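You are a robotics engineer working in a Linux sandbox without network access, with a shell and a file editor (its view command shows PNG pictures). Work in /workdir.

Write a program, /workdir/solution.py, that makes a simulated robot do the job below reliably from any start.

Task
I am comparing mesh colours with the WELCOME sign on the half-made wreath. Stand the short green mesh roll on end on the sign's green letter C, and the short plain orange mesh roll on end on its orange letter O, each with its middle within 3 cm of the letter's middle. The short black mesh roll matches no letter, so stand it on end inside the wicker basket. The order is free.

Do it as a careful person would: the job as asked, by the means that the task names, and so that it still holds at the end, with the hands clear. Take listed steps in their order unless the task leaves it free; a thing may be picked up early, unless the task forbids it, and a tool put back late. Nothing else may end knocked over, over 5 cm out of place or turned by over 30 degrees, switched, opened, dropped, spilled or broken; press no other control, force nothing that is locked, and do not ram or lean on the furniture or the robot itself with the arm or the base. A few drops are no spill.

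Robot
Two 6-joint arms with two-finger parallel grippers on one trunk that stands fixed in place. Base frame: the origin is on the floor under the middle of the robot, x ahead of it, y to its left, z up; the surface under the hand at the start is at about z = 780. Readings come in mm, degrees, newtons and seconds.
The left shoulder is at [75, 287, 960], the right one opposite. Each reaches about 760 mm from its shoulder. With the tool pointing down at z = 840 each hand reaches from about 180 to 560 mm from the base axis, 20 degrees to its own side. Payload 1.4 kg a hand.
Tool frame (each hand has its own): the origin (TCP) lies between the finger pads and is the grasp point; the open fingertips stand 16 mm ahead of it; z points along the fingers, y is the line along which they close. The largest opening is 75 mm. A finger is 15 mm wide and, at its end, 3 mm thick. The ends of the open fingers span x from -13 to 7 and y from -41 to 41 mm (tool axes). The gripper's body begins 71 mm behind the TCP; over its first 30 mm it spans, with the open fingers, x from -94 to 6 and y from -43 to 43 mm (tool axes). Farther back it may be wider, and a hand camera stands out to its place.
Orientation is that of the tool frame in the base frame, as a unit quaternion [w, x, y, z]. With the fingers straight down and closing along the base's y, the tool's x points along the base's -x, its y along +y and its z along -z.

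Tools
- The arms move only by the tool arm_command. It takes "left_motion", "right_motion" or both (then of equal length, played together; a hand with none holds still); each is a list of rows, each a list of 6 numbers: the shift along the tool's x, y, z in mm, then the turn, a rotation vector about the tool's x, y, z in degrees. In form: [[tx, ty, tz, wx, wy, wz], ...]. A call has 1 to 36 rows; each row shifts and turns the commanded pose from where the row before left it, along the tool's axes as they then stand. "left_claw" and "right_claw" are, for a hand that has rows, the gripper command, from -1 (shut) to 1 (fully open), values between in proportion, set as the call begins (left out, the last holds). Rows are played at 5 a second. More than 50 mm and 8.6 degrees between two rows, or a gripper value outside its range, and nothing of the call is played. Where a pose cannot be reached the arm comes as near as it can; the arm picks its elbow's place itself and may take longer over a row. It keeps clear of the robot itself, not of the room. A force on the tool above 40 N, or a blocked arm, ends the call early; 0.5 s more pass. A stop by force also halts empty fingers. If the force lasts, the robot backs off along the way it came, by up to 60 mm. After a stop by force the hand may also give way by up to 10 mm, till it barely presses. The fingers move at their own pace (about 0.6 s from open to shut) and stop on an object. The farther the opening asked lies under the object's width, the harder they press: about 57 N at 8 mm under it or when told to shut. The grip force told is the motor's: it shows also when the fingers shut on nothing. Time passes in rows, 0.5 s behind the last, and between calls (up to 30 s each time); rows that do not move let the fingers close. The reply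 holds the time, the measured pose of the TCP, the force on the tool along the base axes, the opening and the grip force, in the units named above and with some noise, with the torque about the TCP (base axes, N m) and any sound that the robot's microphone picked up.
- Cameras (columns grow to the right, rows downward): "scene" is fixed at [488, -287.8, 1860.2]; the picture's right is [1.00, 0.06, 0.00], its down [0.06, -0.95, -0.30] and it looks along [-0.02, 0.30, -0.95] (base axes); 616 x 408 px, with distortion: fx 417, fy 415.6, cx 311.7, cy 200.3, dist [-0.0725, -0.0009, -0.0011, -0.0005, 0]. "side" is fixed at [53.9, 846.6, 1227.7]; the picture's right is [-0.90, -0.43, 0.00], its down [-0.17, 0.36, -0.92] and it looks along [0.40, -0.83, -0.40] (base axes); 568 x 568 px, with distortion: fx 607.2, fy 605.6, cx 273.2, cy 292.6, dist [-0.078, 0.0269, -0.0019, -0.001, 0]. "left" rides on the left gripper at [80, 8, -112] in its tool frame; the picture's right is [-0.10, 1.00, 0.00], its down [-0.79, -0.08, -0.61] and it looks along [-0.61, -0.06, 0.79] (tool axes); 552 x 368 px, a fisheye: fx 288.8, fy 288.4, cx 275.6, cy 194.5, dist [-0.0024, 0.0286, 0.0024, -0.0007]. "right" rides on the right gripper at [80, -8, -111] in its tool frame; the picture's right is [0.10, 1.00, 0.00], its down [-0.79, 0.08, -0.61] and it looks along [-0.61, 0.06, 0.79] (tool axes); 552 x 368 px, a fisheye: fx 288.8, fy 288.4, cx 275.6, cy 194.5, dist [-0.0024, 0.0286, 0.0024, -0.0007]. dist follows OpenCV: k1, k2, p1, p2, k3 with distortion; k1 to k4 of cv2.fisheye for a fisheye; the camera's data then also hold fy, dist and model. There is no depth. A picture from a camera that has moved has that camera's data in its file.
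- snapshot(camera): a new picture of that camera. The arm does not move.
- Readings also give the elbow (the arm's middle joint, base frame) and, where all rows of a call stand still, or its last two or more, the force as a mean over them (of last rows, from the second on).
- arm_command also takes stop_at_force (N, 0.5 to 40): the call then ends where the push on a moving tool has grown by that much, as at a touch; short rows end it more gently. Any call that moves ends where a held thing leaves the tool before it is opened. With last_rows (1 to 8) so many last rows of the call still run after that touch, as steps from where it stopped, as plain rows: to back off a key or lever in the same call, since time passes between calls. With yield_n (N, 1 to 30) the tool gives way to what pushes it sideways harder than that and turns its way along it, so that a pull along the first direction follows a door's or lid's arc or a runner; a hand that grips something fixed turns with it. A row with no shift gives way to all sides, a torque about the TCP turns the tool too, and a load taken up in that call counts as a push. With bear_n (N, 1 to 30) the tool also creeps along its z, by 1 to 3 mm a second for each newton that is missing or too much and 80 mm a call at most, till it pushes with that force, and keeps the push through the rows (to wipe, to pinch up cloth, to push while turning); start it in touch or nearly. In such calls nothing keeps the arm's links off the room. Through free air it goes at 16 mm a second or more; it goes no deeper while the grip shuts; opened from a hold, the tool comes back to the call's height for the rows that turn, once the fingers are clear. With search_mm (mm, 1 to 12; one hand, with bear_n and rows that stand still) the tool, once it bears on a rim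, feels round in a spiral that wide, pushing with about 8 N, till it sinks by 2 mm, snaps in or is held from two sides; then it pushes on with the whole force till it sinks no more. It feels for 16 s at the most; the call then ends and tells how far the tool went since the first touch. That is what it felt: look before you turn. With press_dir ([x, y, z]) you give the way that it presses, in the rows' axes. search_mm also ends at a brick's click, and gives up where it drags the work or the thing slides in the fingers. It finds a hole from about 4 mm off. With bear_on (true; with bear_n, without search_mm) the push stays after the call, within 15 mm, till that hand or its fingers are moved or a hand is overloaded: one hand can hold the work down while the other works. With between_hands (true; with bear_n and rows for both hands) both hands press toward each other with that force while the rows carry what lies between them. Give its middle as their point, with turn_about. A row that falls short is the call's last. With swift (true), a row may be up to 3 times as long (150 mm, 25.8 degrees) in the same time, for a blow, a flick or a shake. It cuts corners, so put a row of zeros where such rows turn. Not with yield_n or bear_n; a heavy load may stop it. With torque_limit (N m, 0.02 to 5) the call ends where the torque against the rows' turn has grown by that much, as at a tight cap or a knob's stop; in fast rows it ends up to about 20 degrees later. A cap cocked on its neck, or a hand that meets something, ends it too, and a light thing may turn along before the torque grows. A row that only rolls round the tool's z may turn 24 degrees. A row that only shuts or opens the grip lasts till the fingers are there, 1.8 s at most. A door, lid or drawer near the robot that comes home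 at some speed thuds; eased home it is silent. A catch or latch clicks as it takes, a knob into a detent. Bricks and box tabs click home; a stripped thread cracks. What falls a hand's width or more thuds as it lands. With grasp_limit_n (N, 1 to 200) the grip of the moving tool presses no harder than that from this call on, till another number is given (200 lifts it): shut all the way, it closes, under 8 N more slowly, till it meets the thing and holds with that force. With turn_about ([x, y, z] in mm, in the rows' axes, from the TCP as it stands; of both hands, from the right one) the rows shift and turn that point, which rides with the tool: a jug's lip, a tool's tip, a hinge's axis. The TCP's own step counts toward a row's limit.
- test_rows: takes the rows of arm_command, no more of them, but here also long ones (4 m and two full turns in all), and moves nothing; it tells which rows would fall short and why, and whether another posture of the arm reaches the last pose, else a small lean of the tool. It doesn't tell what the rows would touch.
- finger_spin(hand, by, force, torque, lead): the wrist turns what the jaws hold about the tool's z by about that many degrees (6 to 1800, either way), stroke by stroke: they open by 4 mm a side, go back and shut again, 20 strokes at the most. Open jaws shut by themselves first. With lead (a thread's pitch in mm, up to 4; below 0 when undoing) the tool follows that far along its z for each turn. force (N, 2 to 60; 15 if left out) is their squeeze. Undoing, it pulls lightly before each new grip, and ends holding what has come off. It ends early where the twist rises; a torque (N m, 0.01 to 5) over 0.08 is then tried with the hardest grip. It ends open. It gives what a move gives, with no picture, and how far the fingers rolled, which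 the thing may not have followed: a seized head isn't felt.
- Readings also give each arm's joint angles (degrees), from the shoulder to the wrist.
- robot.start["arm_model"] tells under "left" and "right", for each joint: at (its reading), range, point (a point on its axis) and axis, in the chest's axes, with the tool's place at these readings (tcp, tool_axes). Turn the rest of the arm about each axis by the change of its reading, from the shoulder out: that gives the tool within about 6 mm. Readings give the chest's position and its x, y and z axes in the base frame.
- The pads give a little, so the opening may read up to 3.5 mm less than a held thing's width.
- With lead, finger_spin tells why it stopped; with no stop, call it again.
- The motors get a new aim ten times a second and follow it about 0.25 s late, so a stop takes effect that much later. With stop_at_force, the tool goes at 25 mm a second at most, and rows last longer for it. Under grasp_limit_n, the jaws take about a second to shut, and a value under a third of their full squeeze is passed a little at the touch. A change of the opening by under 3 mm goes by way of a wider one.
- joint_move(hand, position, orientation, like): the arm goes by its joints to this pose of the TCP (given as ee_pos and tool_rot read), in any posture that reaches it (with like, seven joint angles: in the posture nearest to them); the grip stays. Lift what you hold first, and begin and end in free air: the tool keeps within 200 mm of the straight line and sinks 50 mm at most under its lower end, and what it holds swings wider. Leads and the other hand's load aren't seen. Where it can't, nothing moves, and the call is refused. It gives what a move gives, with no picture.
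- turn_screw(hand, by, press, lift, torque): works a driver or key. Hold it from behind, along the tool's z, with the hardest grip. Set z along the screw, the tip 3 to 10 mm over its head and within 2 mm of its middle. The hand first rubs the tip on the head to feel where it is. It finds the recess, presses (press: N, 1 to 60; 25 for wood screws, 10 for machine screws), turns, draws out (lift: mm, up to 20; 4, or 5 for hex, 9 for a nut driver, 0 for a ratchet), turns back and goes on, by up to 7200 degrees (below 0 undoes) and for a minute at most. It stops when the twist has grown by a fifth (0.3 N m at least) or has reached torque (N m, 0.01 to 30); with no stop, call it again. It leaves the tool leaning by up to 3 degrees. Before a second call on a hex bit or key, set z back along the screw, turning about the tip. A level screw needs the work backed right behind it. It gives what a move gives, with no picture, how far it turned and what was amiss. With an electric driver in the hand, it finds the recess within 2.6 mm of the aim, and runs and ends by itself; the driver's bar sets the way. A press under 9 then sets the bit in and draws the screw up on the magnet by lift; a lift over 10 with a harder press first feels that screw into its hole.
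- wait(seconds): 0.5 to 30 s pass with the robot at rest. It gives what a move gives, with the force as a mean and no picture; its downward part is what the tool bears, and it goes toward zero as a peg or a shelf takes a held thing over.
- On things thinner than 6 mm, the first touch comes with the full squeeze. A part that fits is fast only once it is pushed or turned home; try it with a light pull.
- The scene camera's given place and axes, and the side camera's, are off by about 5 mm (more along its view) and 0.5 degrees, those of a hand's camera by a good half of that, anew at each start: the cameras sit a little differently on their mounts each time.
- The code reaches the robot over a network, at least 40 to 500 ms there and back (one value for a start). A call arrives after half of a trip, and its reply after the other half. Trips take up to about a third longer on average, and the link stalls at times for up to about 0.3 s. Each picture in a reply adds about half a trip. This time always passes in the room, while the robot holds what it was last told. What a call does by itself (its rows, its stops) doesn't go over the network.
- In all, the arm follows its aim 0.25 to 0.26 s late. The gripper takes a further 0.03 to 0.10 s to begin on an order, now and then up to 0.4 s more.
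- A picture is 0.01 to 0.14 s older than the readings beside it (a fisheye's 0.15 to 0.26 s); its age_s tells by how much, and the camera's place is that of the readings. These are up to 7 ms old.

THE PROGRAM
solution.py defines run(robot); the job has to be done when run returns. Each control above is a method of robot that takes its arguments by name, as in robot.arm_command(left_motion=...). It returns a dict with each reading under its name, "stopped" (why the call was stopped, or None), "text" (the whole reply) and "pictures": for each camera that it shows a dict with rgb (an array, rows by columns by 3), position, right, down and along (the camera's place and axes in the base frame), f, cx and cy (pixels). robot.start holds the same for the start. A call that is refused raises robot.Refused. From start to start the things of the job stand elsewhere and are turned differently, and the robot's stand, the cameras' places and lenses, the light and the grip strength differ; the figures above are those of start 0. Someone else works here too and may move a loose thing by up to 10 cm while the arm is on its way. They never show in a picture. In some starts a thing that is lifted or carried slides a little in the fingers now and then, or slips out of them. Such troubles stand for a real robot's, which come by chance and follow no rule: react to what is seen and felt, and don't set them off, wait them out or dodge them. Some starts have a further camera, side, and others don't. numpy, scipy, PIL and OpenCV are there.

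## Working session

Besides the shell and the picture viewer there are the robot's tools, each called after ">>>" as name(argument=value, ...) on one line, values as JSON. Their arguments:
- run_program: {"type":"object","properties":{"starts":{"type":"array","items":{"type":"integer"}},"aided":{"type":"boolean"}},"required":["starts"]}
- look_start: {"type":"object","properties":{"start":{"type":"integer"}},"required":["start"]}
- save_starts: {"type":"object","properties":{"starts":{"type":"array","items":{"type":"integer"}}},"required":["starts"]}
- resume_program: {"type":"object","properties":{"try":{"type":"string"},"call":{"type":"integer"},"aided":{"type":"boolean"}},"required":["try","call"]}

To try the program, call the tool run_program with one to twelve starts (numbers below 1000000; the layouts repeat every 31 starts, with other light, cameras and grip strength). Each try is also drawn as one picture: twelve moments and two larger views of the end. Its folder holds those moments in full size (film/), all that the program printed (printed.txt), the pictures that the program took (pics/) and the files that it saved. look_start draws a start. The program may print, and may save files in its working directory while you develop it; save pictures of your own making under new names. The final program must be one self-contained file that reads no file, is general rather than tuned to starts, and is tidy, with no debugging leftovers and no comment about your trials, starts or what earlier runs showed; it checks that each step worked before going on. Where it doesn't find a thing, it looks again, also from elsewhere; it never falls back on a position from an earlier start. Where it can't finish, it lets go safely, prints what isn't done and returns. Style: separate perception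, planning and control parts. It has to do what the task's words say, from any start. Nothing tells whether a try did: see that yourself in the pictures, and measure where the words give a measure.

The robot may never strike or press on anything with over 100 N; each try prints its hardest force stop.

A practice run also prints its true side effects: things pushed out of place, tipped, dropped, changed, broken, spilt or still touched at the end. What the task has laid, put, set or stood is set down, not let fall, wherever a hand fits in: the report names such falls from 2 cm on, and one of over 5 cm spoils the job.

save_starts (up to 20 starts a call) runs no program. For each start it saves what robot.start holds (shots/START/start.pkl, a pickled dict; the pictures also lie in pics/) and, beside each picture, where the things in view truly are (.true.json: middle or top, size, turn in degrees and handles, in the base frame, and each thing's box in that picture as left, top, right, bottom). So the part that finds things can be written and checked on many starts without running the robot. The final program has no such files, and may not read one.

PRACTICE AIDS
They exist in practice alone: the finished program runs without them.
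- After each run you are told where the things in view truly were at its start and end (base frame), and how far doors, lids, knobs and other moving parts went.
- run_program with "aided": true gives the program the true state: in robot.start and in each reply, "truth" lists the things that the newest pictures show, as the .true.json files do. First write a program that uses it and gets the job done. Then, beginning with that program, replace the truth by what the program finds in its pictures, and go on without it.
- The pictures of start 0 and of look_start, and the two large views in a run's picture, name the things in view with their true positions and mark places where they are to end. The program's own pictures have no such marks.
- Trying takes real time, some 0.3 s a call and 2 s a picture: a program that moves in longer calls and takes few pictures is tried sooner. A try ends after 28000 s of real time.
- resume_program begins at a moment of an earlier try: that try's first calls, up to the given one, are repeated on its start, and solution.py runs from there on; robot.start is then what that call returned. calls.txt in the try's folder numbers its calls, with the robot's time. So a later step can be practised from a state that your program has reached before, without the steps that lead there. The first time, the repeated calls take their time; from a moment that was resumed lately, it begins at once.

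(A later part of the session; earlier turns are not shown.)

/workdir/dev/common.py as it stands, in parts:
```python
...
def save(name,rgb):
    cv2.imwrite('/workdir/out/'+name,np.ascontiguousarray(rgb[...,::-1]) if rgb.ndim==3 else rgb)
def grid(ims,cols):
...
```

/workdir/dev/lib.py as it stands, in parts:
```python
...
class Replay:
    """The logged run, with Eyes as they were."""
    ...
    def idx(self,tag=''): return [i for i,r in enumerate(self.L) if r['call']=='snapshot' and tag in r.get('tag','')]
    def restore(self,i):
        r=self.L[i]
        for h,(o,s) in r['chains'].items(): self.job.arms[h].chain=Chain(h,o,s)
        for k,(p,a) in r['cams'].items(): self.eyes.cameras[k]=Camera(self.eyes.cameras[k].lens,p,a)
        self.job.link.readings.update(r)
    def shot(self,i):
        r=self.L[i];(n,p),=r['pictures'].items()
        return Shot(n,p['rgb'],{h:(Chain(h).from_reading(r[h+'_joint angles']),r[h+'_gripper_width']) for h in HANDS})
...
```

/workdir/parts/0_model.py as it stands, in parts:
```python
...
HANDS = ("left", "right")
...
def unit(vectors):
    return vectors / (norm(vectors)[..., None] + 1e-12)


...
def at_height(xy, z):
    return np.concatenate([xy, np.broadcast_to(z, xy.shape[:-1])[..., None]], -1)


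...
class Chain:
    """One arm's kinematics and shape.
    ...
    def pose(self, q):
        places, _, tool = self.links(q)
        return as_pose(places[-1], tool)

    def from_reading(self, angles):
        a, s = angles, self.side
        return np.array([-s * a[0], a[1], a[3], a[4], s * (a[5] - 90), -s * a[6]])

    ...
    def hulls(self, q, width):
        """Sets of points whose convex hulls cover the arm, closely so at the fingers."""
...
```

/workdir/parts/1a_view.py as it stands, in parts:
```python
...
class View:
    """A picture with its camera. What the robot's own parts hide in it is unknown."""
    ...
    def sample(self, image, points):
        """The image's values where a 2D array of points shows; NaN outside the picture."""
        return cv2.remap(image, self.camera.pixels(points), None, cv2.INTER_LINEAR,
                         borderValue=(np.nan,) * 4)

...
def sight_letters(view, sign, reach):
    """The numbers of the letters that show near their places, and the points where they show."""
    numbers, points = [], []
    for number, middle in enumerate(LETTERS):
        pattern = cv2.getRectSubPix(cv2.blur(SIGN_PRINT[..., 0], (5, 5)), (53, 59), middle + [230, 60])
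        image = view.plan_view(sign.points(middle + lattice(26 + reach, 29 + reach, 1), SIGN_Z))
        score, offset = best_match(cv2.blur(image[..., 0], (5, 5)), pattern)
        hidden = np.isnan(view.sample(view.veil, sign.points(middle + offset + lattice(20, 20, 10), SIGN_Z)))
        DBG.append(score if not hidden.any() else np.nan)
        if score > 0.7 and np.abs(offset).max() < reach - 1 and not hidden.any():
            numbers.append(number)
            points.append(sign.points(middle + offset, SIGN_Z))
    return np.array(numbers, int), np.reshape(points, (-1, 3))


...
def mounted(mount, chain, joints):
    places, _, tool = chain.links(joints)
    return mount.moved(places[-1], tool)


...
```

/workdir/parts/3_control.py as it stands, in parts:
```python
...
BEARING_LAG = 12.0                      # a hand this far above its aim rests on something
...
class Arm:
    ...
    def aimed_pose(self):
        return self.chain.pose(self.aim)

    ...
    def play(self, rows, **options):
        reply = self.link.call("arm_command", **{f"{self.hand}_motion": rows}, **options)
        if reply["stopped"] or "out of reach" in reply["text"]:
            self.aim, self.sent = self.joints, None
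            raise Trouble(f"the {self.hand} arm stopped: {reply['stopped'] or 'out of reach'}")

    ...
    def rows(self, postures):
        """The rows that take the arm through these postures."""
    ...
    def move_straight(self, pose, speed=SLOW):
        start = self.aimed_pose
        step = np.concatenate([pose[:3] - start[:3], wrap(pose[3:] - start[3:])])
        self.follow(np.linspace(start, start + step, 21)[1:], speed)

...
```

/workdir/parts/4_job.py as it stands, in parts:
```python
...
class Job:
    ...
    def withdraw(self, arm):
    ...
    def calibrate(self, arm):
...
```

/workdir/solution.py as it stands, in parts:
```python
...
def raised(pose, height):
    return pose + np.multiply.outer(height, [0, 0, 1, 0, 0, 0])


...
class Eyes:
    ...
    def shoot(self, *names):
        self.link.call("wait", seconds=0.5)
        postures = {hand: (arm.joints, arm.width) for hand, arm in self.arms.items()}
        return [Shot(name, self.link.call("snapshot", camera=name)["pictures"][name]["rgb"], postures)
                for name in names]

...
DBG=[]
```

```bash
cd /workdir && cat parts/3_control.py parts/4_job.py dev/truth_eyes.py dev/harness.py dev/lib.py dev/common.py
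```

```text
# --------------------------------------------------------------------------------------
# Control
# --------------------------------------------------------------------------------------

FAST, CARRY, SLOW = 42.0, 26.0, 12.0    # top speeds, in mm a row
BEARING_LAG = 12.0                      # a hand this far above its aim rests on something


class Trouble(Exception):
    """A step did not work out as planned."""


class Link:
    """The calls to the robot, and its latest readings."""

    def __init__(self, robot):
        self.robot, self.readings = robot, dict(robot.start)

    def call(self, name, **arguments):
        try:
            reply = getattr(self.robot, name)(**arguments)
        except self.robot.Refused as refusal:
            raise Trouble(f"{name} was refused: {refusal}") from None
        self.readings.update(reply)
        return reply


class Arm:
    """Moves one arm along given poses, with the joints' friction allowed for."""
    FRICTION_LAG = np.array([0.18, 0.6, 0.5, 0.43, 0.3, 0.22])
    SAG = np.array([0, 0.1, 0.2, -0.13, 0, 0])
    REST = [[0.0] * 6]

    def __init__(self, link, hand):
        self.link, self.hand = link, hand
        self.chain = self.as_read = Chain(hand)    # calibration replaces the first
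        self.aim = self.joints           # the posture wanted
        self.sent = None                 # the posture commanded, while it is known
        self.direction = np.zeros(6)     # which way each joint moved last, -1 to 1

    @property
    def joints(self):
        return self.chain.from_reading(self.link.readings[f"{self.hand}_joint angles"])

    @property
    def pose(self):
        return self.chain.pose(self.joints)

    @property
    def aimed_pose(self):
        return self.chain.pose(self.aim)

    @property
    def width(self):
        return self.link.readings[f"{self.hand}_gripper_width"]

    @property
    def holds(self):
        return 2 * ROLL_RADIUS - 12 < self.width < 2 * ROLL_RADIUS + 8

    def balls(self):
        return self.chain.balls(self.joints, self.width)

    def anchor(self):
        """Rows are relative, so command the present posture outright to know where they begin."""
        self.aim = self.sent = self.joints
        self.direction = np.zeros(6)
        places, _, tool = self.as_read.links(self.sent)
        try:
            self.link.call("joint_move", hand=self.hand, position=places[-1].tolist(),
                           orientation=np.roll(Rotation.from_matrix(tool).as_quat(), 1).tolist(),
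                           like=self.chain.to_reading(self.sent).tolist())
        except Trouble as trouble:
            print(f"{trouble}; going on from the posture as read")

    def play(self, rows, **options):
        reply = self.link.call("arm_command", **{f"{self.hand}_motion": rows}, **options)
        if reply["stopped"] or "out of reach" in reply["text"]:
            self.aim, self.sent = self.joints, None
            raise Trouble(f"the {self.hand} arm stopped: {reply['stopped'] or 'out of reach'}")

    def follow(self, poses, speed):
        """Move through closely spaced poses, easing in and out."""
        if self.sent is None:
            self.anchor()
        path = np.vstack([self.aim, self.chain.joints(poses)[0]])
        path[1:] = np.clip(path[1:], Chain.LOWEST - 1.5, Chain.HIGHEST + 1.5)
        places, _, tools = self.chain.links(path)
        turns = np.degrees(Rotation.from_matrix(np.swapaxes(tools[:-1], 1, 2) @ tools[1:]).magnitude())
        durations = np.maximum(norm(np.diff(places[-1], axis=0)) / speed, turns / 6.5)
        durations = np.maximum(durations, np.abs(np.diff(path, axis=0)).max(1) / 12)
        clock = np.concatenate([[0], np.cumsum(durations + 1e-6)])
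        cuts = np.linspace(0, clock[-1], int(clock[-1] // 30) + 2)
        for begin, end in zip(cuts, cuts[1:]):
            count = int(np.ceil(end - begin)) + 3 * (end - begin > 1)
            ramp = np.arange(1, count + 1) / 4
            pace = np.cumsum(np.minimum(np.minimum(ramp, ramp[::-1]), 1))
            times = begin + (end - begin) * pace / pace[-1]
            self.play(self.rows(np.column_stack([np.interp(times, clock, q) for q in path.T])))

    def rows(self, postures):
        """The rows that take the arm through these postures."""
        sent = [self.sent]
        for posture in postures:
            self.direction = np.clip(self.direction + 3 * (posture - self.aim) / self.FRICTION_LAG, -1, 1)
            self.aim = posture
            sent.append(posture - self.SAG + self.direction * self.FRICTION_LAG)
        self.sent = sent[-1]
        places, _, tools = self.as_read.links(np.array(sent))
        back = np.swapaxes(tools[:-1], 1, 2)
        shifts = np.einsum("nij,nj->ni", back, np.diff(places[-1], axis=0))
        return np.hstack([shifts, Rotation.from_matrix(back @ tools[1:]).as_rotvec(degrees=True)]).tolist()

    def move_straight(self, pose, speed=SLOW):
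        start = self.aimed_pose
        step = np.concatenate([pose[:3] - start[:3], wrap(pose[3:] - start[3:])])
        self.follow(np.linspace(start, start + step, 21)[1:], speed)

    def reach(self, pose, speed=SLOW):
        """Move straight to a pose, and make up for where the soft joints come to rest."""
        self.move_straight(pose, speed)
        for _ in range(2):
            miss = pose[:3] - self.pose[:3]
            if not 3 < norm(miss) < 14:
                break
            self.move_straight(self.aimed_pose + np.append(0.8 * miss, np.zeros(3)))
        if norm(pose[:3] - self.pose[:3]) >= 14:
            raise Trouble(f"the {self.hand} hand did not get to its place")

    def touch_down(self, pose):
        """Lower what is held towards a pose until it bears the hand, then stop pressing."""
        for depth in range(0, 40, 6):
            self.move_straight(raised(pose, -depth))
            if self.pose[2] - self.aimed_pose[2] > BEARING_LAG:
                self.aim, self.direction = self.joints, np.zeros(6)
                self.play(self.rows([self.aim]))
                return
        raise Trouble("nothing to stand the roll on was felt")

    def set_claw(self, value):
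        self.play(self.REST * 3, **{f"{self.hand}_claw": value})


# --------------------------------------------------------------------------------------
# The job
# --------------------------------------------------------------------------------------

LOOKOUT = np.array([24.0, -22, 94, 76, -34, 68])    # the left arm's joints: out of the way, facing the table


class Job:
    def __init__(self, robot):
        self.link = Link(robot)
        self.arms = {hand: Arm(self.link, hand) for hand in HANDS}
        self.eyes = Eyes(self.link, self.arms)
        self.world = World()

    def spaces(self, world):
        return {hand: Space(self.arms[hand].chain, world, self.arms[other].balls())
                for hand, other in (HANDS, HANDS[::-1])}

    def space(self, arm):
        return self.spaces(self.world)[arm.hand]

    def go(self, arm, goal, load=None):
        found = self.space(arm).route(arm.aimed_pose, goal, load)
        if found is None:
            raise Trouble(f"there is no free way for the {arm.hand} arm")
        arm.follow(found[0], FAST if load is None else CARRY)

    def rise(self, arm, height):
        arm.move_straight(self.space(arm).above(arm.aimed_pose, height))

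    def withdraw(self, arm):
        side = arm.chain.side
        lookout = LOOKOUT * [side, 1, 1, 1, side, side]
        if np.abs(arm.joints - lookout).max() < 3:
            return
        if arm.aimed_pose[2] < CLEAR_Z - 25:
            self.rise(arm, CLEAR_Z - arm.aimed_pose[2])
        arm.move_straight(arm.chain.pose(np.clip(arm.aim, Chain.LOWEST + 1, Chain.HIGHEST - 1)))
        self.go(arm, arm.chain.pose(lookout))

    def calibrate(self, arm):
        shots = []
        for pose in self.space(arm).sign_views(self.world.sign):
            try:
                self.go(arm, pose)
            except Trouble as trouble:
                print(trouble)
            else:
                shots += self.eyes.shoot(arm.hand)
        self.withdraw(arm)
        print('calibrated', self.eyes.calibrate(arm, shots, self.world.sign), arm.chain.offsets, arm.chain.base, self.eyes.cameras[arm.hand].position)

    def pick(self, arm, plan):
        """Take hold of the roll, looking at it anew at each stage of the approach, and lift it."""
        grasp = plan.pick
        self.go(arm, self.space(arm).look_pose(grasp))
        for height in (HOVER, 0):
            grasp = pose_for(plan.grip, self.confirm(arm, plan.colour), grasp)
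            arm.reach(self.space(arm).above(grasp, HOVER), CARRY)
        arm.reach(grasp)
        self.confirm(arm, plan.colour)
        arm.set_claw(-1)
        if not arm.holds:
            raise Trouble(f"the fingers did not close on the {plan.colour} roll")
        self.rise(arm, carry_height(self.world, self.world.rolls.pop(plan.colour)))

    def confirm(self, arm, colour):
        expected = self.world.rolls[colour]
        seen = self.eyes.close_up(arm, colour, expected)
        if seen is None or norm(seen.centre - expected.centre) > 20:
            raise Trouble(f"the {colour} roll is not where it was")
        self.world.rolls[colour] = seen
        return seen

    def grip(self, arm, colour, expected):
        seen = self.eyes.close_up(arm, colour, expected.from_tool(arm.pose))
        print('grip', seen.in_tool(arm.pose).centre - expected.centre)
        return expected

    def deliver(self, arm, plan):
        grip = self.grip(arm, plan.colour, plan.grip)
        self.go(arm, self.space(arm).above(plan.place, carry_height(self.world, plan.spot)), grip)
        self.eyes.shoot(*[name for name in self.eyes.cameras if name != arm.hand])
        self.grip(arm, plan.colour, grip)
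        arm.reach(raised(plan.place, 12))
        arm.touch_down(raised(arm.aimed_pose, -12))
        print('touch', arm.pose - plan.place)
        self.grip(arm, plan.colour, grip)
        arm.set_claw(1)
        self.world.rolls[plan.colour] = plan.spot
        self.rise(arm, HOVER + 8)
        print('placed', self.confirm(arm, plan.colour).foot - plan.spot.foot)

    def run(self):
        self.eyes.survey(self.world, [])
        for arm in self.arms.values():
            self.withdraw(arm)
        for arm in self.arms.values():
            self.calibrate(arm)
        for _ in range(8):
            for arm in self.arms.values():
                self.withdraw(arm)
            self.eyes.survey(self.world, self.eyes.shoot(*self.eyes.cameras))
            todo = [colour for colour in ERRANDS if not is_done(self.world, colour)]
            plan = choose_transfer(self.world, todo, self.spaces)
            if plan is None:
                break
            print(plan.colour, plan.hand, round(plan.cost, 1), plan.pick, plan.place, self.world.sign.to_own(plan.spot.foot))
            arm = self.arms[plan.hand]
            try:
                self.pick(arm, plan)
                self.deliver(arm, plan)
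            except Trouble as trouble:
                print('TROUBLE', trouble)
                arm.set_claw(1)
                self.rise(arm, HOVER)
        print('left to do', todo)


def run(robot):
    Job(robot).run()


def _true_roll(c):
    t = TRUE.get(f'narrow {c} mesh roll')
    if t and t['tilt'] > 25: print('lying', t)
    return t and Roll(np.array(t['centre']), UP if t['tilt'] < 25 or t['tilt'] > 155 else turn(2, t['yaw'])[:, 0])
def _survey(self, w, shots):
    T = TRUE
    w.sign = Frame(np.array(T['welcome sign']['centre'][:2]), T['welcome sign']['yaw'] - 0.4)
    w.sign.origin = w.sign.to_base(np.array([0.5, 1]))
    w.basket = Frame(np.array(T['basket']['top'][:2]), T['basket']['yaw'])
    for c in ['green', 'orange', 'black', 'white']:
        if _true_roll(c): w.rolls[c] = _true_roll(c)
def _close_up(self, arm, colour, guess):
    self.shoot(arm.hand)
    LOG[-1].update(colour=colour, guess=(guess.centre, guess.axis))
    return _true_roll(colour)
Eyes.survey, Eyes.close_up = _survey, _close_up


# ---- practice harness (not part of the final program)
import pickle as _pickle, time as _time
LOG, TRUE = [], {}
np.set_printoptions(precision=1, suppress=True, linewidth=200)
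class _Recorder:
    def __init__(self, robot):
        self._r, self.Refused, self.start = robot, robot.Refused, robot.start
        self._last = {}
        self._note('start', {}, robot.start)
    def _note(self, name, args, r):
        self._last.update({k: v for k, v in r.items() if k.startswith(('left_', 'right_', 'time_s'))})
        for t in r.get('truth') or []: TRUE[t['name']] = t
        LOG.append({**self._last, **r, 'call': name, 'args': args, 'true': {k: v for k, v in TRUE.items() if 'narrow' in k or 'basket' in k or 'welcome' in k}})
    def __getattr__(self, name):
        def call(**args):
            r = getattr(self._r, name)(**args)
            self._note(name, args, r)
            return r
        return call
_play = Arm.play
def _logged_play(self, rows, **o):
    aim = self.aim.copy()
    try: _play(self, rows, **o)
    finally: LOG[-1].update(hand=self.hand, aim=aim)
Arm.play = _logged_play
import sys as _sys
_shoot = Eyes.shoot
def _logged_shoot(self, *names):
    n = len(LOG); shots = _shoot(self, *names)
    f = _sys._getframe(1); stack = []
    while f and f.f_code.co_name != 'run': stack.append(f.f_code.co_name); f = f.f_back
    for r in LOG[n + 1:]:
        r.update(tag='/'.join(stack[::-1]), group=n, chains={h: (a.chain.offsets, a.chain.base - a.as_read.base) for h, a in self.arms.items()},
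                 cams={k: (c.position, c.axes) for k, c in self.cameras.items()})
    return shots
Eyes.shoot = _logged_shoot
_run = run
def run(robot):
    t = _time.process_time()
    import contextlib, io
    out = io.StringIO()
    try:
        with contextlib.redirect_stdout(out): _run(_Recorder(robot))
    finally:
        open('out.txt', 'w').write(out.getvalue()); print(out.getvalue().strip().split('\n')[-1][:150])
        _pickle.dump(LOG, open('log.pkl', 'wb'))
        print('cpu %.0f s, %d pictures' % (_time.process_time() - t, sum(len(r['pictures']) for r in LOG)))
from common import *
import time,sys
DBG=[]
exec(compile(''.join(open(f).read() for f in sorted(glob.glob('/workdir/parts/*.py'))),'parts','exec'))
np.set_printoptions(precision=1,suppress=True,linewidth=200,sign=' ')
def start_view(st,cam):
    B=[Chain(h).hulls(Chain(h).from_reading(st[h+'_joint angles']),st[h+'_gripper_width']) for h in HANDS]
    p=st['pictures'][cam]
    return View(p['rgb'],Camera.of(p),B[0]+B[1])
def true_sign(T): return Frame(np.array(T['welcome sign']['centre'][:2]),T['welcome sign']['yaw'])
class Replay:
    """The logged run, with Eyes as they were."""
    def __init__(self,run):
        self.L=pickle.load(open(f'/workdir/runs/{run}/log.pkl','rb'));self.run=run
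        class R: start=self.L[0]
        self.job=Job(R);self.eyes=self.job.eyes
    def idx(self,tag=''): return [i for i,r in enumerate(self.L) if r['call']=='snapshot' and tag in r.get('tag','')]
    def restore(self,i):
        r=self.L[i]
        for h,(o,s) in r['chains'].items(): self.job.arms[h].chain=Chain(h,o,s)
        for k,(p,a) in r['cams'].items(): self.eyes.cameras[k]=Camera(self.eyes.cameras[k].lens,p,a)
        self.job.link.readings.update(r)
    def shot(self,i):
        r=self.L[i];(n,p),=r['pictures'].items()
        return Shot(n,p['rgb'],{h:(Chain(h).from_reading(r[h+'_joint angles']),r[h+'_gripper_width']) for h in HANDS})
    def view(self,i): return self.eyes.view(self.shot(i))
    def sign(self,i=0):
        g=true_sign(self.L[i]['true']);g.yaw-=0.4;g.origin=g.to_base(np.array([.5,1]));return g
import pickle, json, glob, os, numpy as np, cv2
def load(s):
    return pickle.load(open(f'/workdir/shots/{s}/start.pkl','rb'))
def truth(s):
    T={}
    for f in glob.glob(f'/workdir/shots/{s}/pics/*.true.json'):
        for t in json.load(open(f))['things']: T[t['name']]=t
    return T
def starts():
    return sorted(int(d) for d in os.listdir('/workdir/shots'))
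def save(name,rgb):
    cv2.imwrite('/workdir/out/'+name,np.ascontiguousarray(rgb[...,::-1]) if rgb.ndim==3 else rgb)
def grid(ims,cols):
    h=max(i.shape[0] for i in ims); w=max(i.shape[1] for i in ims)
    rows=(len(ims)+cols-1)//cols
    G=np.zeros((rows*h,cols*w,3),np.uint8)
    for k,i in enumerate(ims):
        if i.ndim==2: i=np.dstack([i]*3)
        G[k//cols*h:k//cols*h+i.shape[0],k%cols*w:k%cols*w+i.shape[1]]=i
    return G
```

```bash
cd /workdir/dev && cat > sv.py <<'E'
from lib import *
run=sys.argv[1]; k=int(sys.argv[2]) if len(sys.argv)>2 else 0
R=Replay(run)
groups={}
for i in R.idx(''):
    groups.setdefault(R.L[i]['group'],[]).append(i)
G=[g for g in groups.values() if R.L[g[0]]['tag']=='']
print([(R.L[g[0]]['tag'],g) for g in groups.values()])
save('sv.png',grid([R.shot(i).rgb for i in G[k]],2))
E
python3 sv.py 009_start1 0; ls /workdir/runs
```

```text
[('calibrate', [9]), ('calibrate', [12]), ('calibrate', [15]), ('calibrate', [18]), ('calibrate', [23]), ('calibrate', [26]), ('calibrate', [29]), ('calibrate', [32]), ('', [36, 37, 38, 39]), ('pick/confirm/_close_up', [42]), ('pick/confirm/_close_up', [45]), ('pick/confirm/_close_up', [50]), ('deliver/grip/_close_up', [54]), ('deliver', [57, 58, 59]), ('deliver/grip/_close_up', [61]), ('deliver/grip/_close_up', [69]), ('deliver/confirm/_close_up', [73]), ('', [77, 78, 79, 80]), ('pick/confirm/_close_up', [83]), ('pick/confirm/_close_up', [86]), ('pick/confirm/_close_up', [90]), ('deliver/grip/_close_up', [94]), ('deliver', [97, 98, 99]), ('deliver/grip/_close_up', [101]), ('deliver/grip/_close_up', [109]), ('deliver/confirm/_close_up', [113]), ('', [117, 118, 119, 120]), ('pick/confirm/_close_up', [123]), ('pick/confirm/_close_up', [126]), ('pick/confirm/_close_up', [130]), ('deliver/grip/_close_up',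 [134]), ('deliver', [137, 138, 139]), ('deliver/grip/_close_up', [141]), ('deliver/grip/_close_up', [147]), ('deliver/confirm/_close_up', [151]), ('', [155, 156, 157, 158])]
003_start0
004_start0
004_start19
004_start2
005_start1
005_start4
005_start9
006_start12
006_start4
006_start6
006_start7
006_start8
007_start4
007_start7
008_start4
008_start7
009_start1
009_start22
009_start26
009_start29
009_start30
009_start4
```

View /workdir/out/sv.png

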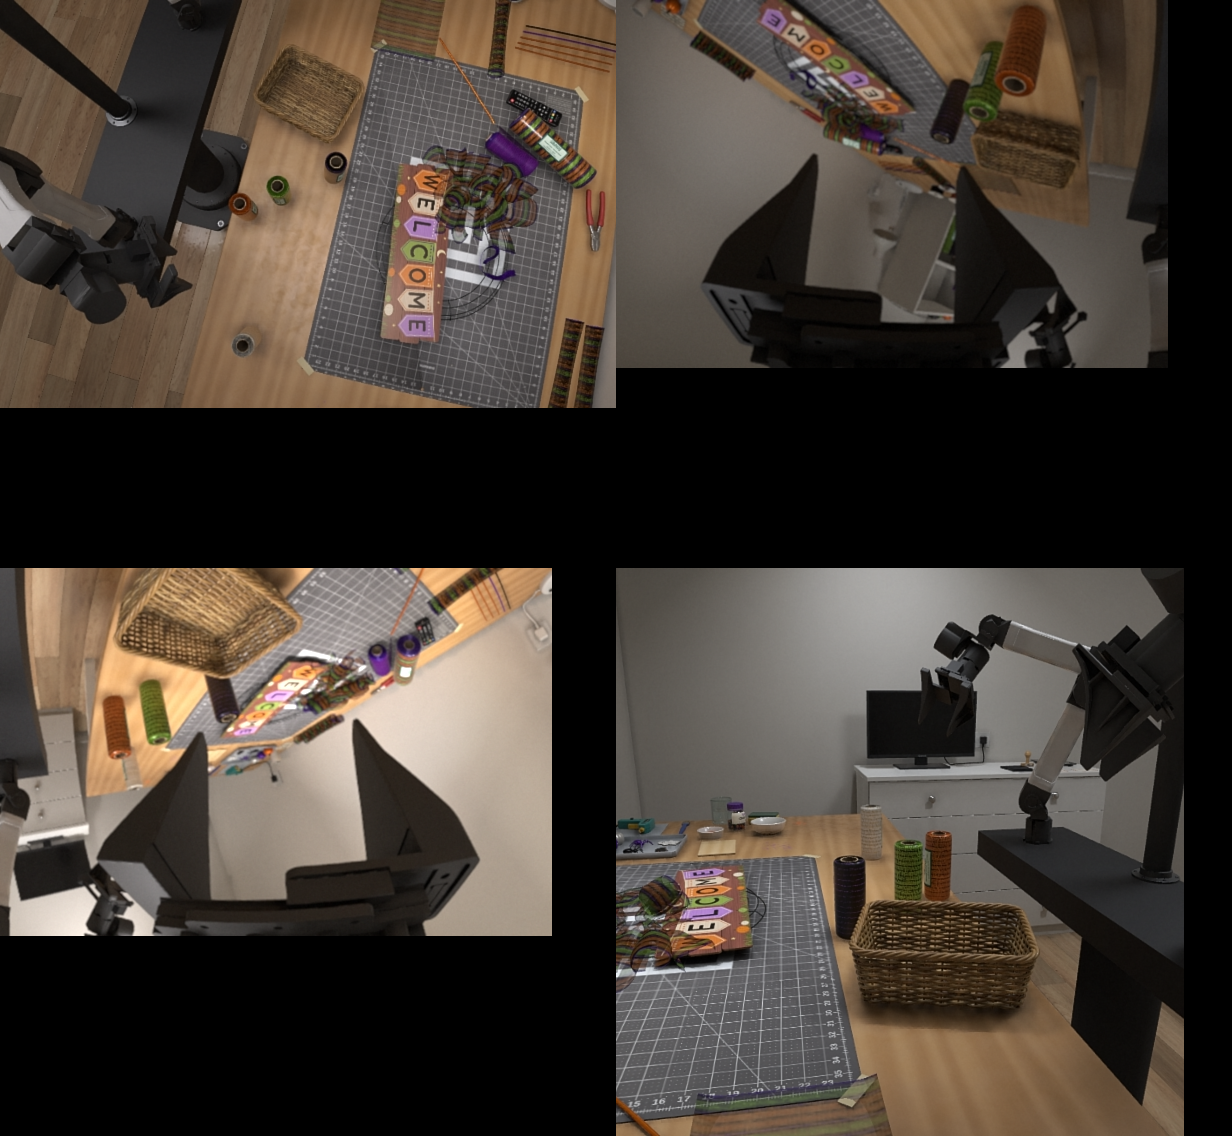

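```bash
cd /workdir/dev && cat parkposes.py; cat > cover.py <<'E'
from lib import *
R=Replay('009_start1');R.restore(36)
def cover(q):
    out=[]
    for h in HANDS:
        ch=Chain(h);s=ch.side;qq=np.array(q,float)*[s,1,1,1,s,s]
        v=View(np.zeros((368,552,3),np.uint8),mounted(R.eyes.cameras[h],ch,qq),ch.hulls(qq,75))
        P=np.stack(np.meshgrid(np.arange(200,851,50.),np.arange(700,-751,-50.),indexing='ij'),-1)
        vis=np.mean([~np.isnan(v.sample(v.veil,at_height(P,z))) for z in (790,850,920)],0)
        out.append(vis)
    print(q,ch.pose(qq),v.camera.position)
    for r in range(len(P)-1,-1,-1):
        print(int(P[r,0,0]),''.join(' .LrB'[(1 if a<.6 and b<.6 else 2 if b<.6 else 3 if a<.6 else 4)] for a,b in zip(out[0][r],out[1][r])))
for q in eval(sys.argv[1]): cover(q)
E
python3 cover.py "[[24,-22,94,76,-34,68],[24,-26,104,84,-24,60]]"
```

```text
exec(open('calposes.py').read().split('signs=')[0])
W=[]
for s in starts():
    T=truth(s);P=[np.array(T[n]['centre'])+[0,0,60] for n in T if n.startswith('narrow')]+[np.array(T['basket']['top'])+[0,0,100]]
    W.append((np.array(P),true_sign(T).points(LETTERS[1:],SIGN_Z),np.array(load(s)['pictures']['scene']['position']),true_sign(T).points(LETTERS[3:5],SIGN_Z+140)))
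rng=np.random.default_rng(0);out=[]
while len(out)<1500:
    row=np.array([rng.uniform(150,450),rng.uniform(0,90),rng.uniform(1070,1250),rng.uniform(-120,-20),rng.uniform(-40,40),rng.uniform(40,90)]).round(-1)
    q,m=ch.joints(S.cartesian(row));c,r=ch.balls(q,75)
    if m<8 or (c[:,1]-r).min()<230 or S.clearance(q)<50: continue
    cm=mounted(mount,ch,q)
    def seen(k):
        P=np.vstack([w[k] for w in W]);P=np.array([P,P*[1,-1,1]])
        return (~np.isnan(cv2.remap(cv2.blur(veil,(1,1)),cm.pixels(P),None,1,borderValue=np.nan))*np.minimum(1,550/norm(P-cm.position))).max(0).mean()
    cc=np.vstack([c,c*[1,-1,1]]);rr=np.r_[r,r]+15;hid=0
    for P,L,o,_ in W:
        d=unit(np.vstack([P,L[2:4]])-o);hid+=(norm(np.cross(d[:,None],cc-o))<rr).any(1).sum()
    out.append((seen(0)+seen(3)/2-hid/100,row,q,seen(0),seen(1),seen(3),hid))
for o in sorted(out,key=lambda o:-o[0])[:8]: print(o[1],o[2],np.array(o[3:6])*100,o[6])
[24, -22, 94, 76, -34, 68] [ 308.8 -346.  1129.8   46.9  -18.3   47.8] [ 215.3 -442.1 1157.1]
850 ...rBBBBBBBBBBBBBBBBBBBBBLL...
800 ....rBBBBBBBBBBBBBBBBBBBL.....
750 ......BBBBBBBBBBBBBBBBB.......
700 ......LLBBBBBBBBBBBBBrr.......
650 .......LLBBBBBBBBBBBrr........
600 ........LLLBBBBBBBrrrr........
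550 rrrrrrrrBBBBBBBBBBBBBLLLLLLL..
500 rrrrrrrrBBBBBBBBBBBBBLLLLLLLLL
450 rrrrrrrrrBBBBBBBBBBBLLLLLLLLLL
400 rrrrrrrrrBBBBBBBBBBBLLLLLLLLLL
350 rrrrrrrrrBBBBBBBBBBBLLLLLLLLLL
300 rrrrrrrrrrBBBBBBBBBBLLLLLLLLLL
250 rrrrrrrrrrBBBBBBBBBLLLLLLLLLLL
200 rrrrrrrrrrBBBBBBBBBLLLLLLLLLLL
[24, -26, 104, 84, -24, 60] [ 242.5 -345.3 1070.5   38.7   -4.3   60.6] [ 146.4 -424.9 1126.7]
850 .LLLBBBBBBrrrBBBLLLBBBBBBrrr..
800 .LLLLLBBBBrrBBBBBLLBBBBBrrrr..
750 .LLLLLLBBBrrBBBBBLLBBBrrrrrr..
700 .LLLLLLLBrrBBBBBBBLBBrrrrrrr..
650 ..LLLLLLL.rBBBBBBBLBrrrrrrrr..
600 ..LLLLLLL.LBBBBBBBrrrrrrrrrr..
550 ..LLLLLLLLLLBBBBBrrrrrrrrrrr..
500 rrrBLLLLLLLLLBBBrrrrrrrrrr...L
450 rrrBBBBBBLLLLLLrrrrrrrBBBBLLLL
400 rrrrrBBBBBBBBr..BBBBBBBBLLLLLL
350 rrrrrrBBBBBBBBBBBBBBBBBLLLLLLL
300 rrrrrrrBBBBBBBBBBBBBBBLLLLLLLL
250 rrrrrrrrBBBBBBBBBBBBBLLLLLLLLL
200 rrrrrrrrrBBBBBBBBBBBLLLLLLLLLL
```

```bash
cd /workdir/dev && cat > td.py <<'E'
from lib import *
for run in sys.argv[1:]:
    R=Replay(run)
    I=R.idx('deliver/grip')
    for a,b in zip(I[1::3],I[2::3]):
        R.restore(a); col=R.L[a]['colour']; h=list(R.L[a]['pictures'])[0]; ch=R.job.arms[h].chain
        print(run,col,h)
        ref=None
        for i in range(a+1,b+3):
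            r=R.L[i]
            if 'aim' not in r: continue
            q=ch.from_reading(r[h+'_joint angles']); p=ch.pose(q); am=ch.pose(r['aim'])
            t=r['true'][f'narrow {col} mesh roll']
            if ref is None: ref=am; out=unit(am[:2]-ch.base[:2]); B=np.array([[out[0],out[1],0],[-out[1],out[0],0],[0,0,1]]); print('   pose',am,'q',q)
            print('  ',i,'aim',B@(am-ref)[:3],'read',B@(p-ref)[:3],'pitch%5.1f'%(p[5]-ref[5]),'roll',B@(np.array(t['centre'])-[ref[0],ref[1],0]),t['tilt'],'F',B@r[h+'_contact_force'],'dq',np.round(q-r['aim'],1)[1:4])
E
python3 td.py 009_start30 009_start1
```

```text
009_start30 green right
   pose [ 734.5 -269.   924.     6.     0.    25. ] q [ 1.9 53.6 62.7 -1.1  3.  -2.1]
   61 aim [ 0.  0.  0.] read [-1.4 -2.1 -2.7] pitch  0.7 roll [   4.6    0.8  880. ] 2 F [ 0.5  0.3  3.3] dq [ 0.1 -0.1  0.7]
   62 aim [ 1.1  1.7  2.2] read [-2.5  1.2 -2.9] pitch  1.1 roll [   2.6    0.9  878. ] 1 F [-6.4  0.3 -1.1] dq [-0.2  0.6  0.6]
   63 aim [ 3.1  0.7  4.5] read [ 1.5 -1.   4.2] pitch  0.5 roll [   7.6    0.7  886. ] 2 F [-14.5   0.2  -0.9] dq [-0.2  0.1  0.6]
   64 aim [ 3.1  0.7 -7.5] read [ 1.5 -1.  -8. ] pitch  0.4 roll [   7.6    0.7  874. ] 2 F [ 0.8  0.2  1.9] dq [-0.2  0.3  0.4]
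   65 aim [  3.1   0.7 -13.5] read [ 3.3  0.2 -8. ] pitch -0.3 roll [   9.6    0.6  874. ] 3 F [ 0.6  0.6  2.3] dq [-0.5 -0.2  0.3]
   66 aim [  3.1   0.7 -19.5] read [ 5.8  0.2 -7.9] pitch -1.4 roll [  12.6    0.4  875. ] 4 F [ 4.3 -0.   2.5] dq [-0.7 -0.2 -0.5]
   67 aim [  3.1   0.7 -25.5] read [ 7.  -1.  -8.6] pitch -1.9 roll [  14.6    0.4  875. ] 5 F [ 0.6  0.1  2.7] dq [-1.  -0.6 -0.4]
   68 aim [ 7.  -1.  -8.6] read [ 7.7 -2.2 -6.6] pitch -2.5 roll [  15.6    0.3  875. ] 5 F [ 9.3 -0.  -1.5] dq [-0.2  0.4 -0.8]
   71 aim [ 7.  -1.  -8.6] read [ 7.7 -1.  -6.6] pitch -2.5 roll [  21.8    4.   873. ] 0 F [ 0.6 -0.1  0.4] dq [-0.2  0.4 -0.8]
   72 aim [ 7.  -1.  61.4] read [ 6.8 -1.  55.7] pitch -1.5 roll [  21.8    4.   873. ] 0 F [-0.5  0.7 -2.3] dq [ 0.3  0.4 -0.3]
009_start30 green right
   pose [ 734.5 -269.   924.     6.     0.    25. ] q [ 1.9 53.6 62.1 -0.6  3.5 -2.5]
   104 aim [ 0.  0.  0.] read [-0.6 -1.   0.2] pitch  0.6 roll [   4.6    0.8  888. ] 1 F [-2.9  0.8  2.3] dq [ 0.1 -0.7  1.2]
   105 aim [  0.   0. -12.] read [ -1.5  -0.9 -11.5] pitch  0.6 roll [   3.6    0.9  876. ] 1 F [ 2.6  0.5  1.8] dq [-0.2 -0.2  1. ]
   106 aim [  0.   0. -18.] read [ -0.4  -1.  -14.1] pitch -0.1 roll [   5.6    0.8  873. ] 0 F [ 7.8  0.   1.2] dq [-0.4  0.   0.3]
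   107 aim [  0.   0. -24.] read [  1.   -1.  -14.8] pitch -0.7 roll [   7.6    0.7  873. ] 1 F [-3.1 -0.2  3.1] dq [-0.7 -0.2  0.2]
   108 aim [  0.   0. -30.] read [  3.1  -0.7 -15. ] pitch -1.7 roll [   9.6    0.6  874. ] 2 F [ 0.7  0.4  2.1] dq [-1.  -0.2 -0.5]
   109 aim [  3.1  -0.7 -15. ] read [  3.3  -1.  -14.7] pitch -1.8 roll [  10.6    0.5  874. ] 2 F [-7.3  0.6 -0.9] dq [ 0.   0.  -0.1]
   112 aim [  3.1  -0.7 -15. ] read [  3.4  -1.  -13.5] pitch -1.9 roll [  12.6    0.4  873. ] 0 F [ 1.4  0.2 -0.4] dq [-0.1  0.  -0.1]
   113 aim [ 3.1 -0.7 55. ] read [ 3.  -1.  51.3] pitch -1.5 roll [  12.6    0.4  873. ] 0 F [-1.1  0.3 -3. ] dq [ 0.2  0.4 -0.3]
009_start30 orange right
   pose [ 681.2 -337.7  924.    18.    -0.    45. ] q [ -6.6  57.8  40.9  39.3  16.4 -18.5]
   144 aim [ 0.  0.  0.] read [-3.1 -1.1 -3.2] pitch  0.8 roll [   2.7    1.8  884. ] 2 F [ 4.3  0.3  0.6] dq [-0.2  0.7  0.3]
   145 aim [ 2.4  0.9  2.5] read [-0.2 -0.2  1.5] pitch  0.5 roll [   6.7    2.1  889. ] 1 F [-14.7   0.4  -1.8] dq [-0.4  0.8  0.1]
   146 aim [ 2.4  0.9 -9.5] read [ 1.1  0.8 -9.4] pitch  0.5 roll [   7.7    2.1  877. ] 2 F [ 3.  -1.1  0.2] dq [ 0.3 -0.8  1. ]
   147 aim [  2.4   0.9 -15.5] read [  4.    0.6 -14. ] pitch -0.1 roll [  10.8    1.3  873. ] 1 F [10.2 -1.3  2.2] dq [ 0.4 -1.   0.4]
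   148 aim [  2.4   0.9 -21.5] read [  4.4   0.6 -13.6] pitch -0.9 roll [  11.8    1.3  873. ] 1 F [14.4 -1.   2.7] dq [-0.6 -0.2 -0.2]
   149 aim [  2.4   0.9 -27.5] read [  7.3   0.5 -13.6] pitch -1.8 roll [  14.8    1.5  874. ] 2 F [ 2.7 -0.2  3.1] dq [-0.9 -0.5 -0.6]
   150 aim [  7.3   0.5 -13.6] read [  7.    0.5 -13.3] pitch -2.0 roll [  14.8    1.5  874. ] 2 F [-14.1   0.7  -3. ] dq [-0.4  0.8 -0.6]
   153 aim [  7.3   0.5 -13.6] read [  6.6  -0.6 -13.1] pitch -1.9 roll [  15.7    2.6  873. ] 0 F [-0.8 -0.3  0.1] dq [-0.4  0.7 -0.4]
   154 aim [-10.2   0.5  56.4] read [-10.4  -0.7  56.5] pitch -1.8 roll [  15.7    2.6  873. ] 0 F [-7.3  1.1 -4.1] dq [-0.1  0.2 -0.1]
009_start30 black left
   pose [699.  245.5 910.   -6.   -0.   45. ] q [-4.5 61.7 35.  36.6 -2.6 -0.2]
   185 aim [ 0.  0.  0.] read [ 0.3  0.1  3.6] pitch -0.2 roll [  3.6  -7.2 872. ] 0 F [-5.2 -0.2  0.4] dq [ 0.  -0.7  0.6]
   186 aim [-0.2 -0.1 -2.9] read [-0.  -1.1 -2.3] pitch  0.1 roll [  2.5  -6.3 865. ] 0 F [12.6 -1.   1.3] dq [ 0.4 -1.   0.7]
   187 aim [ -0.2  -0.1 -14.9] read [  1.6  -0.8 -10.1] pitch -0.6 roll [  5.6  -7.1 858. ] 0 F [ 7.4 -0.3  1.1] dq [-0.  -0.7  0.2]
   188 aim [ -0.2  -0.1 -20.9] read [  3.   -0.8 -11. ] pitch -1.2 roll [  7.6  -6.9 858. ] 1 F [ 8.3 -1.   1.7] dq [-0.4 -0.9  0.1]
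   189 aim [ -0.2  -0.1 -26.9] read [ 5.5  0.1 -9.7] pitch -2.3 roll [ 10.6  -6.6 859. ] 2 F [ 9.9  0.4  2.4] dq [-1.  -0.8 -0.5]
   190 aim [ 5.5  0.1 -9.7] read [  4.9   0.1 -10.4] pitch -1.8 roll [ 10.6  -6.6 859. ] 2 F [-12.6   0.6  -2.9] dq [ 0.5 -1.1  1.1]
   193 aim [ 5.5  0.1 -9.7] read [ 7.3 -0.7 -9. ] pitch -2.5 roll [ 12.6  -6.5 858. ] 0 F [ 4.3  0.5  0.8] dq [ 0.5 -1.   0.3]
   194 aim [-12.    0.1  60.3] read [-11.4  -1.1  56.8] pitch -2.1 roll [ 12.6  -6.5 858. ] 0 F [-0.7  1.  -1.9] dq [ 0.4  0.  -0.2]
009_start1 black left
   pose [428.4 168.  910.  -24.   -0.   55. ] q [-20.8   5.7 118.7  16.8  -1.    2.3]
   62 aim [ 0.  0.  0.] read [-1.2  1.1 -0.9] pitch  0.5 roll [  5.7  -2.1 873. ] 1 F [-0.5 -0.7  1.2] dq [ 0.2 -0.2  0.6]
   63 aim [ -0.   0. -12.] read [ -1.1   0.4 -13. ] pitch  0.4 roll [  6.6  -1.8 860. ] 1 F [ 0.5 -0.8  1.8] dq [ 0.1 -0.1  0.4]
   64 aim [ -0.   0. -18.] read [  2.1   0.5 -15.2] pitch -0.5 roll [ 10.2  -2.6 859. ] 1 F [-0.4 -0.5  3.5] dq [-0.1 -0.3  0. ]
   65 aim [  0.   0. -24.] read [  4.9   0.5 -15.4] pitch -1.3 roll [ 14.3  -2.1 859. ] 2 F [-0.2 -1.2  6.4] dq [-0.6 -0.9  0.2]
   66 aim [  0.   0. -30.] read [  6.6   1.2 -16.1] pitch -2.0 roll [ 15.2  -1.7 859. ] 1 F [-2.5 -0.5  9.4] dq [-1.3 -1.2  0.4]
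   67 aim [  6.6   1.2 -16.1] read [  7.    0.8 -14.4] pitch -2.2 roll [ 15.2  -1.7 859. ] 1 F [-0.4 -0.5 -0.3] dq [-0.2 -0.1  0.1]
   70 aim [  6.6   1.2 -16.1] read [  7.    0.8 -14.4] pitch -2.2 roll [ 16.5  -2.3 858. ] 0 F [-0.3 -0.2  0.5] dq [-0.2 -0.1  0.1]
   71 aim [  6.6   1.2  53.9] read [  6.    1.9  53.6] pitch -2.0 roll [ 16.5  -2.3 858. ] 0 F [ 0.9  0.5 -1.5] dq [-0.1  0.2 -0.1]
009_start1 orange right
   pose [ 808.2 -254.5  924.7    6.    -0.1    8. ] q [  3.2  75.   35.1 -11.1   2.   -1. ]
   102 aim [ 0.  0.  0.] read [-0.2 -0.9  2.5] pitch  0.1 roll [  5.8  -0.9 889. ] 2 F [-13.3  -0.    1.1] dq [-0.2 -0.3  0.6]
   103 aim [  0.   0. -12.] read [ -1.3   0.4 -11.9] pitch  0.5 roll [   4.9    0.2  874. ] 2 F [-6.  -0.3  1.8] dq [-0.5  0.6  0.5]
   104 aim [  0.   0. -18.] read [  0.3   0.4 -10.9] pitch -0.6 roll [   6.9    0.   874. ] 3 F [-5.3 -0.3  2.3] dq [-0.7  0.3 -0.2]
   105 aim [ -0.   0. -24.] read [  1.2   0.4 -12. ] pitch -1.2 roll [  8.9  -0.1 874. ] 3 F [-0.6 -0.2  2.5] dq [-0.8  0.1 -0.4]
   106 aim [  0.   0. -30.] read [  2.7  -1.  -11.9] pitch -2.2 roll [ 10.9  -0.2 875. ] 4 F [-4.  -0.8  4.1] dq [-1.  -0.2 -1. ]
   107 aim [  2.7  -1.  -11.9] read [  2.9  -1.  -10.3] pitch -2.8 roll [ 10.9  -0.2 875. ] 5 F [ 9.1  0.7 -1.8] dq [-0.2  0.6 -1. ]
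   110 aim [  2.7  -1.  -11.9] read [  3.   -2.3 -10.7] pitch -2.8 roll [ 16.8  -0.6 873. ] 0 F [ 0.7 -0.  -0.1] dq [-0.1  0.5 -1. ]
   111 aim [-4.8 -1.  58.1] read [-4.1 -2.2 54.5] pitch -1.9 roll [ 16.8  -0.6 873. ] 0 F [ 8.3 -0.5 -2.6] dq [ 0.7 -0.8  0.4]
009_start1 green right
   pose [ 798.3 -169.7  924.7   12.    -0.1    8. ] q [  9.7  75.4  34.3 -10.2   1.2  -0.7]
   142 aim [ 0.  0.  0.] read [-0.6 -2.5  0.4] pitch  0.6 roll [   5.9    0.7  880. ] 1 F [-11.3  -0.2   0.4] dq [-0.  -0.6  1.3]
   143 aim [  0.   0. -12.] read [-0.  -2.5 -7.3] pitch -0.2 roll [   7.     1.5  874. ] 2 F [ 0.4  0.6  1.9] dq [-0.5  0.   0.3]
   144 aim [  0.   0. -18.] read [ 1.  -1.2 -5.4] pitch -1.2 roll [   9.     1.1  874. ] 3 F [ 6.  -0.1  1.4] dq [-1.   0.2 -0.4]
   145 aim [ 1.  -1.2 -5.4] read [ 1.  -1.2 -6.2] pitch -0.6 roll [   8.     1.3  874. ] 3 F [-10.4  -0.1  -0.3] dq [ 0.3 -1.   1.3]
   148 aim [ 1.  -1.2 -5.4] read [ 0.8 -1.2 -6.2] pitch -0.6 roll [  13.3    2.4  873. ] 0 F [-1.2  0.4  1.6] dq [ 0.2 -0.8  1.2]
   149 aim [-6.5 -1.2 64.6] read [-6.2 -1.1 62.6] pitch -1.2 roll [  13.3    2.4  873. ] 0 F [ 4.8 -0.2 -1.2] dq [ 0.2  0.  -0.3]
```

```bash
cd /workdir && python3 - <<'E'
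import re
p='parts/3_control.py';s=open(p).read()
s=s.replace("BEARING_LAG = 12.0  ","BEARING_LAG = 7.0   ")
s=s.replace("""        for depth in range(0, 40, 6):
            self.move_straight(raised(pose, -depth))
            if self.pose[2] - self.aimed_pose[2] > BEARING_LAG:
                self.aim, self.direction = self.joints, np.zeros(6)
                self.play(self.rows([self.aim]))
                return
""","""        for depth in range(0, 40, 4):
            self.move_straight(raised(pose, -depth))
            lag = self.pose[2] - self.aimed_pose[2]
            if lag > BEARING_LAG:
                self.move_straight(raised(self.aimed_pose, lag - 3))
                return
""")
open(p,'w').write(s)
p='parts/1a_view.py';s=open(p).read()
s=s.replace("        DBG.append(score if not hidden.any() else np.nan)\n","")
open(p,'w').write(s)
p='parts/4_job.py';s=open(p).read()
s=s.replace("""            self.withdraw(arm)
        for arm in self.arms.values():
            self.calibrate(arm)""","""            self.withdraw(arm)
        self.eyes.shoot('scene')
        for arm in self.arms.values():
            self.calibrate(arm)""")
s=s.replace("self.eyes.shoot(*self.eyes.cameras)","self.eyes.shoot('scene', *HANDS)").replace("for name in self.eyes.cameras if name","for name in ('scene', *HANDS) if name")
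open(p,'w').write(s)
E
cat parts/*.py dev/truth_eyes.py dev/harness.py > solution.py; python3 -c "import solution"
```

```text
(no output)
```

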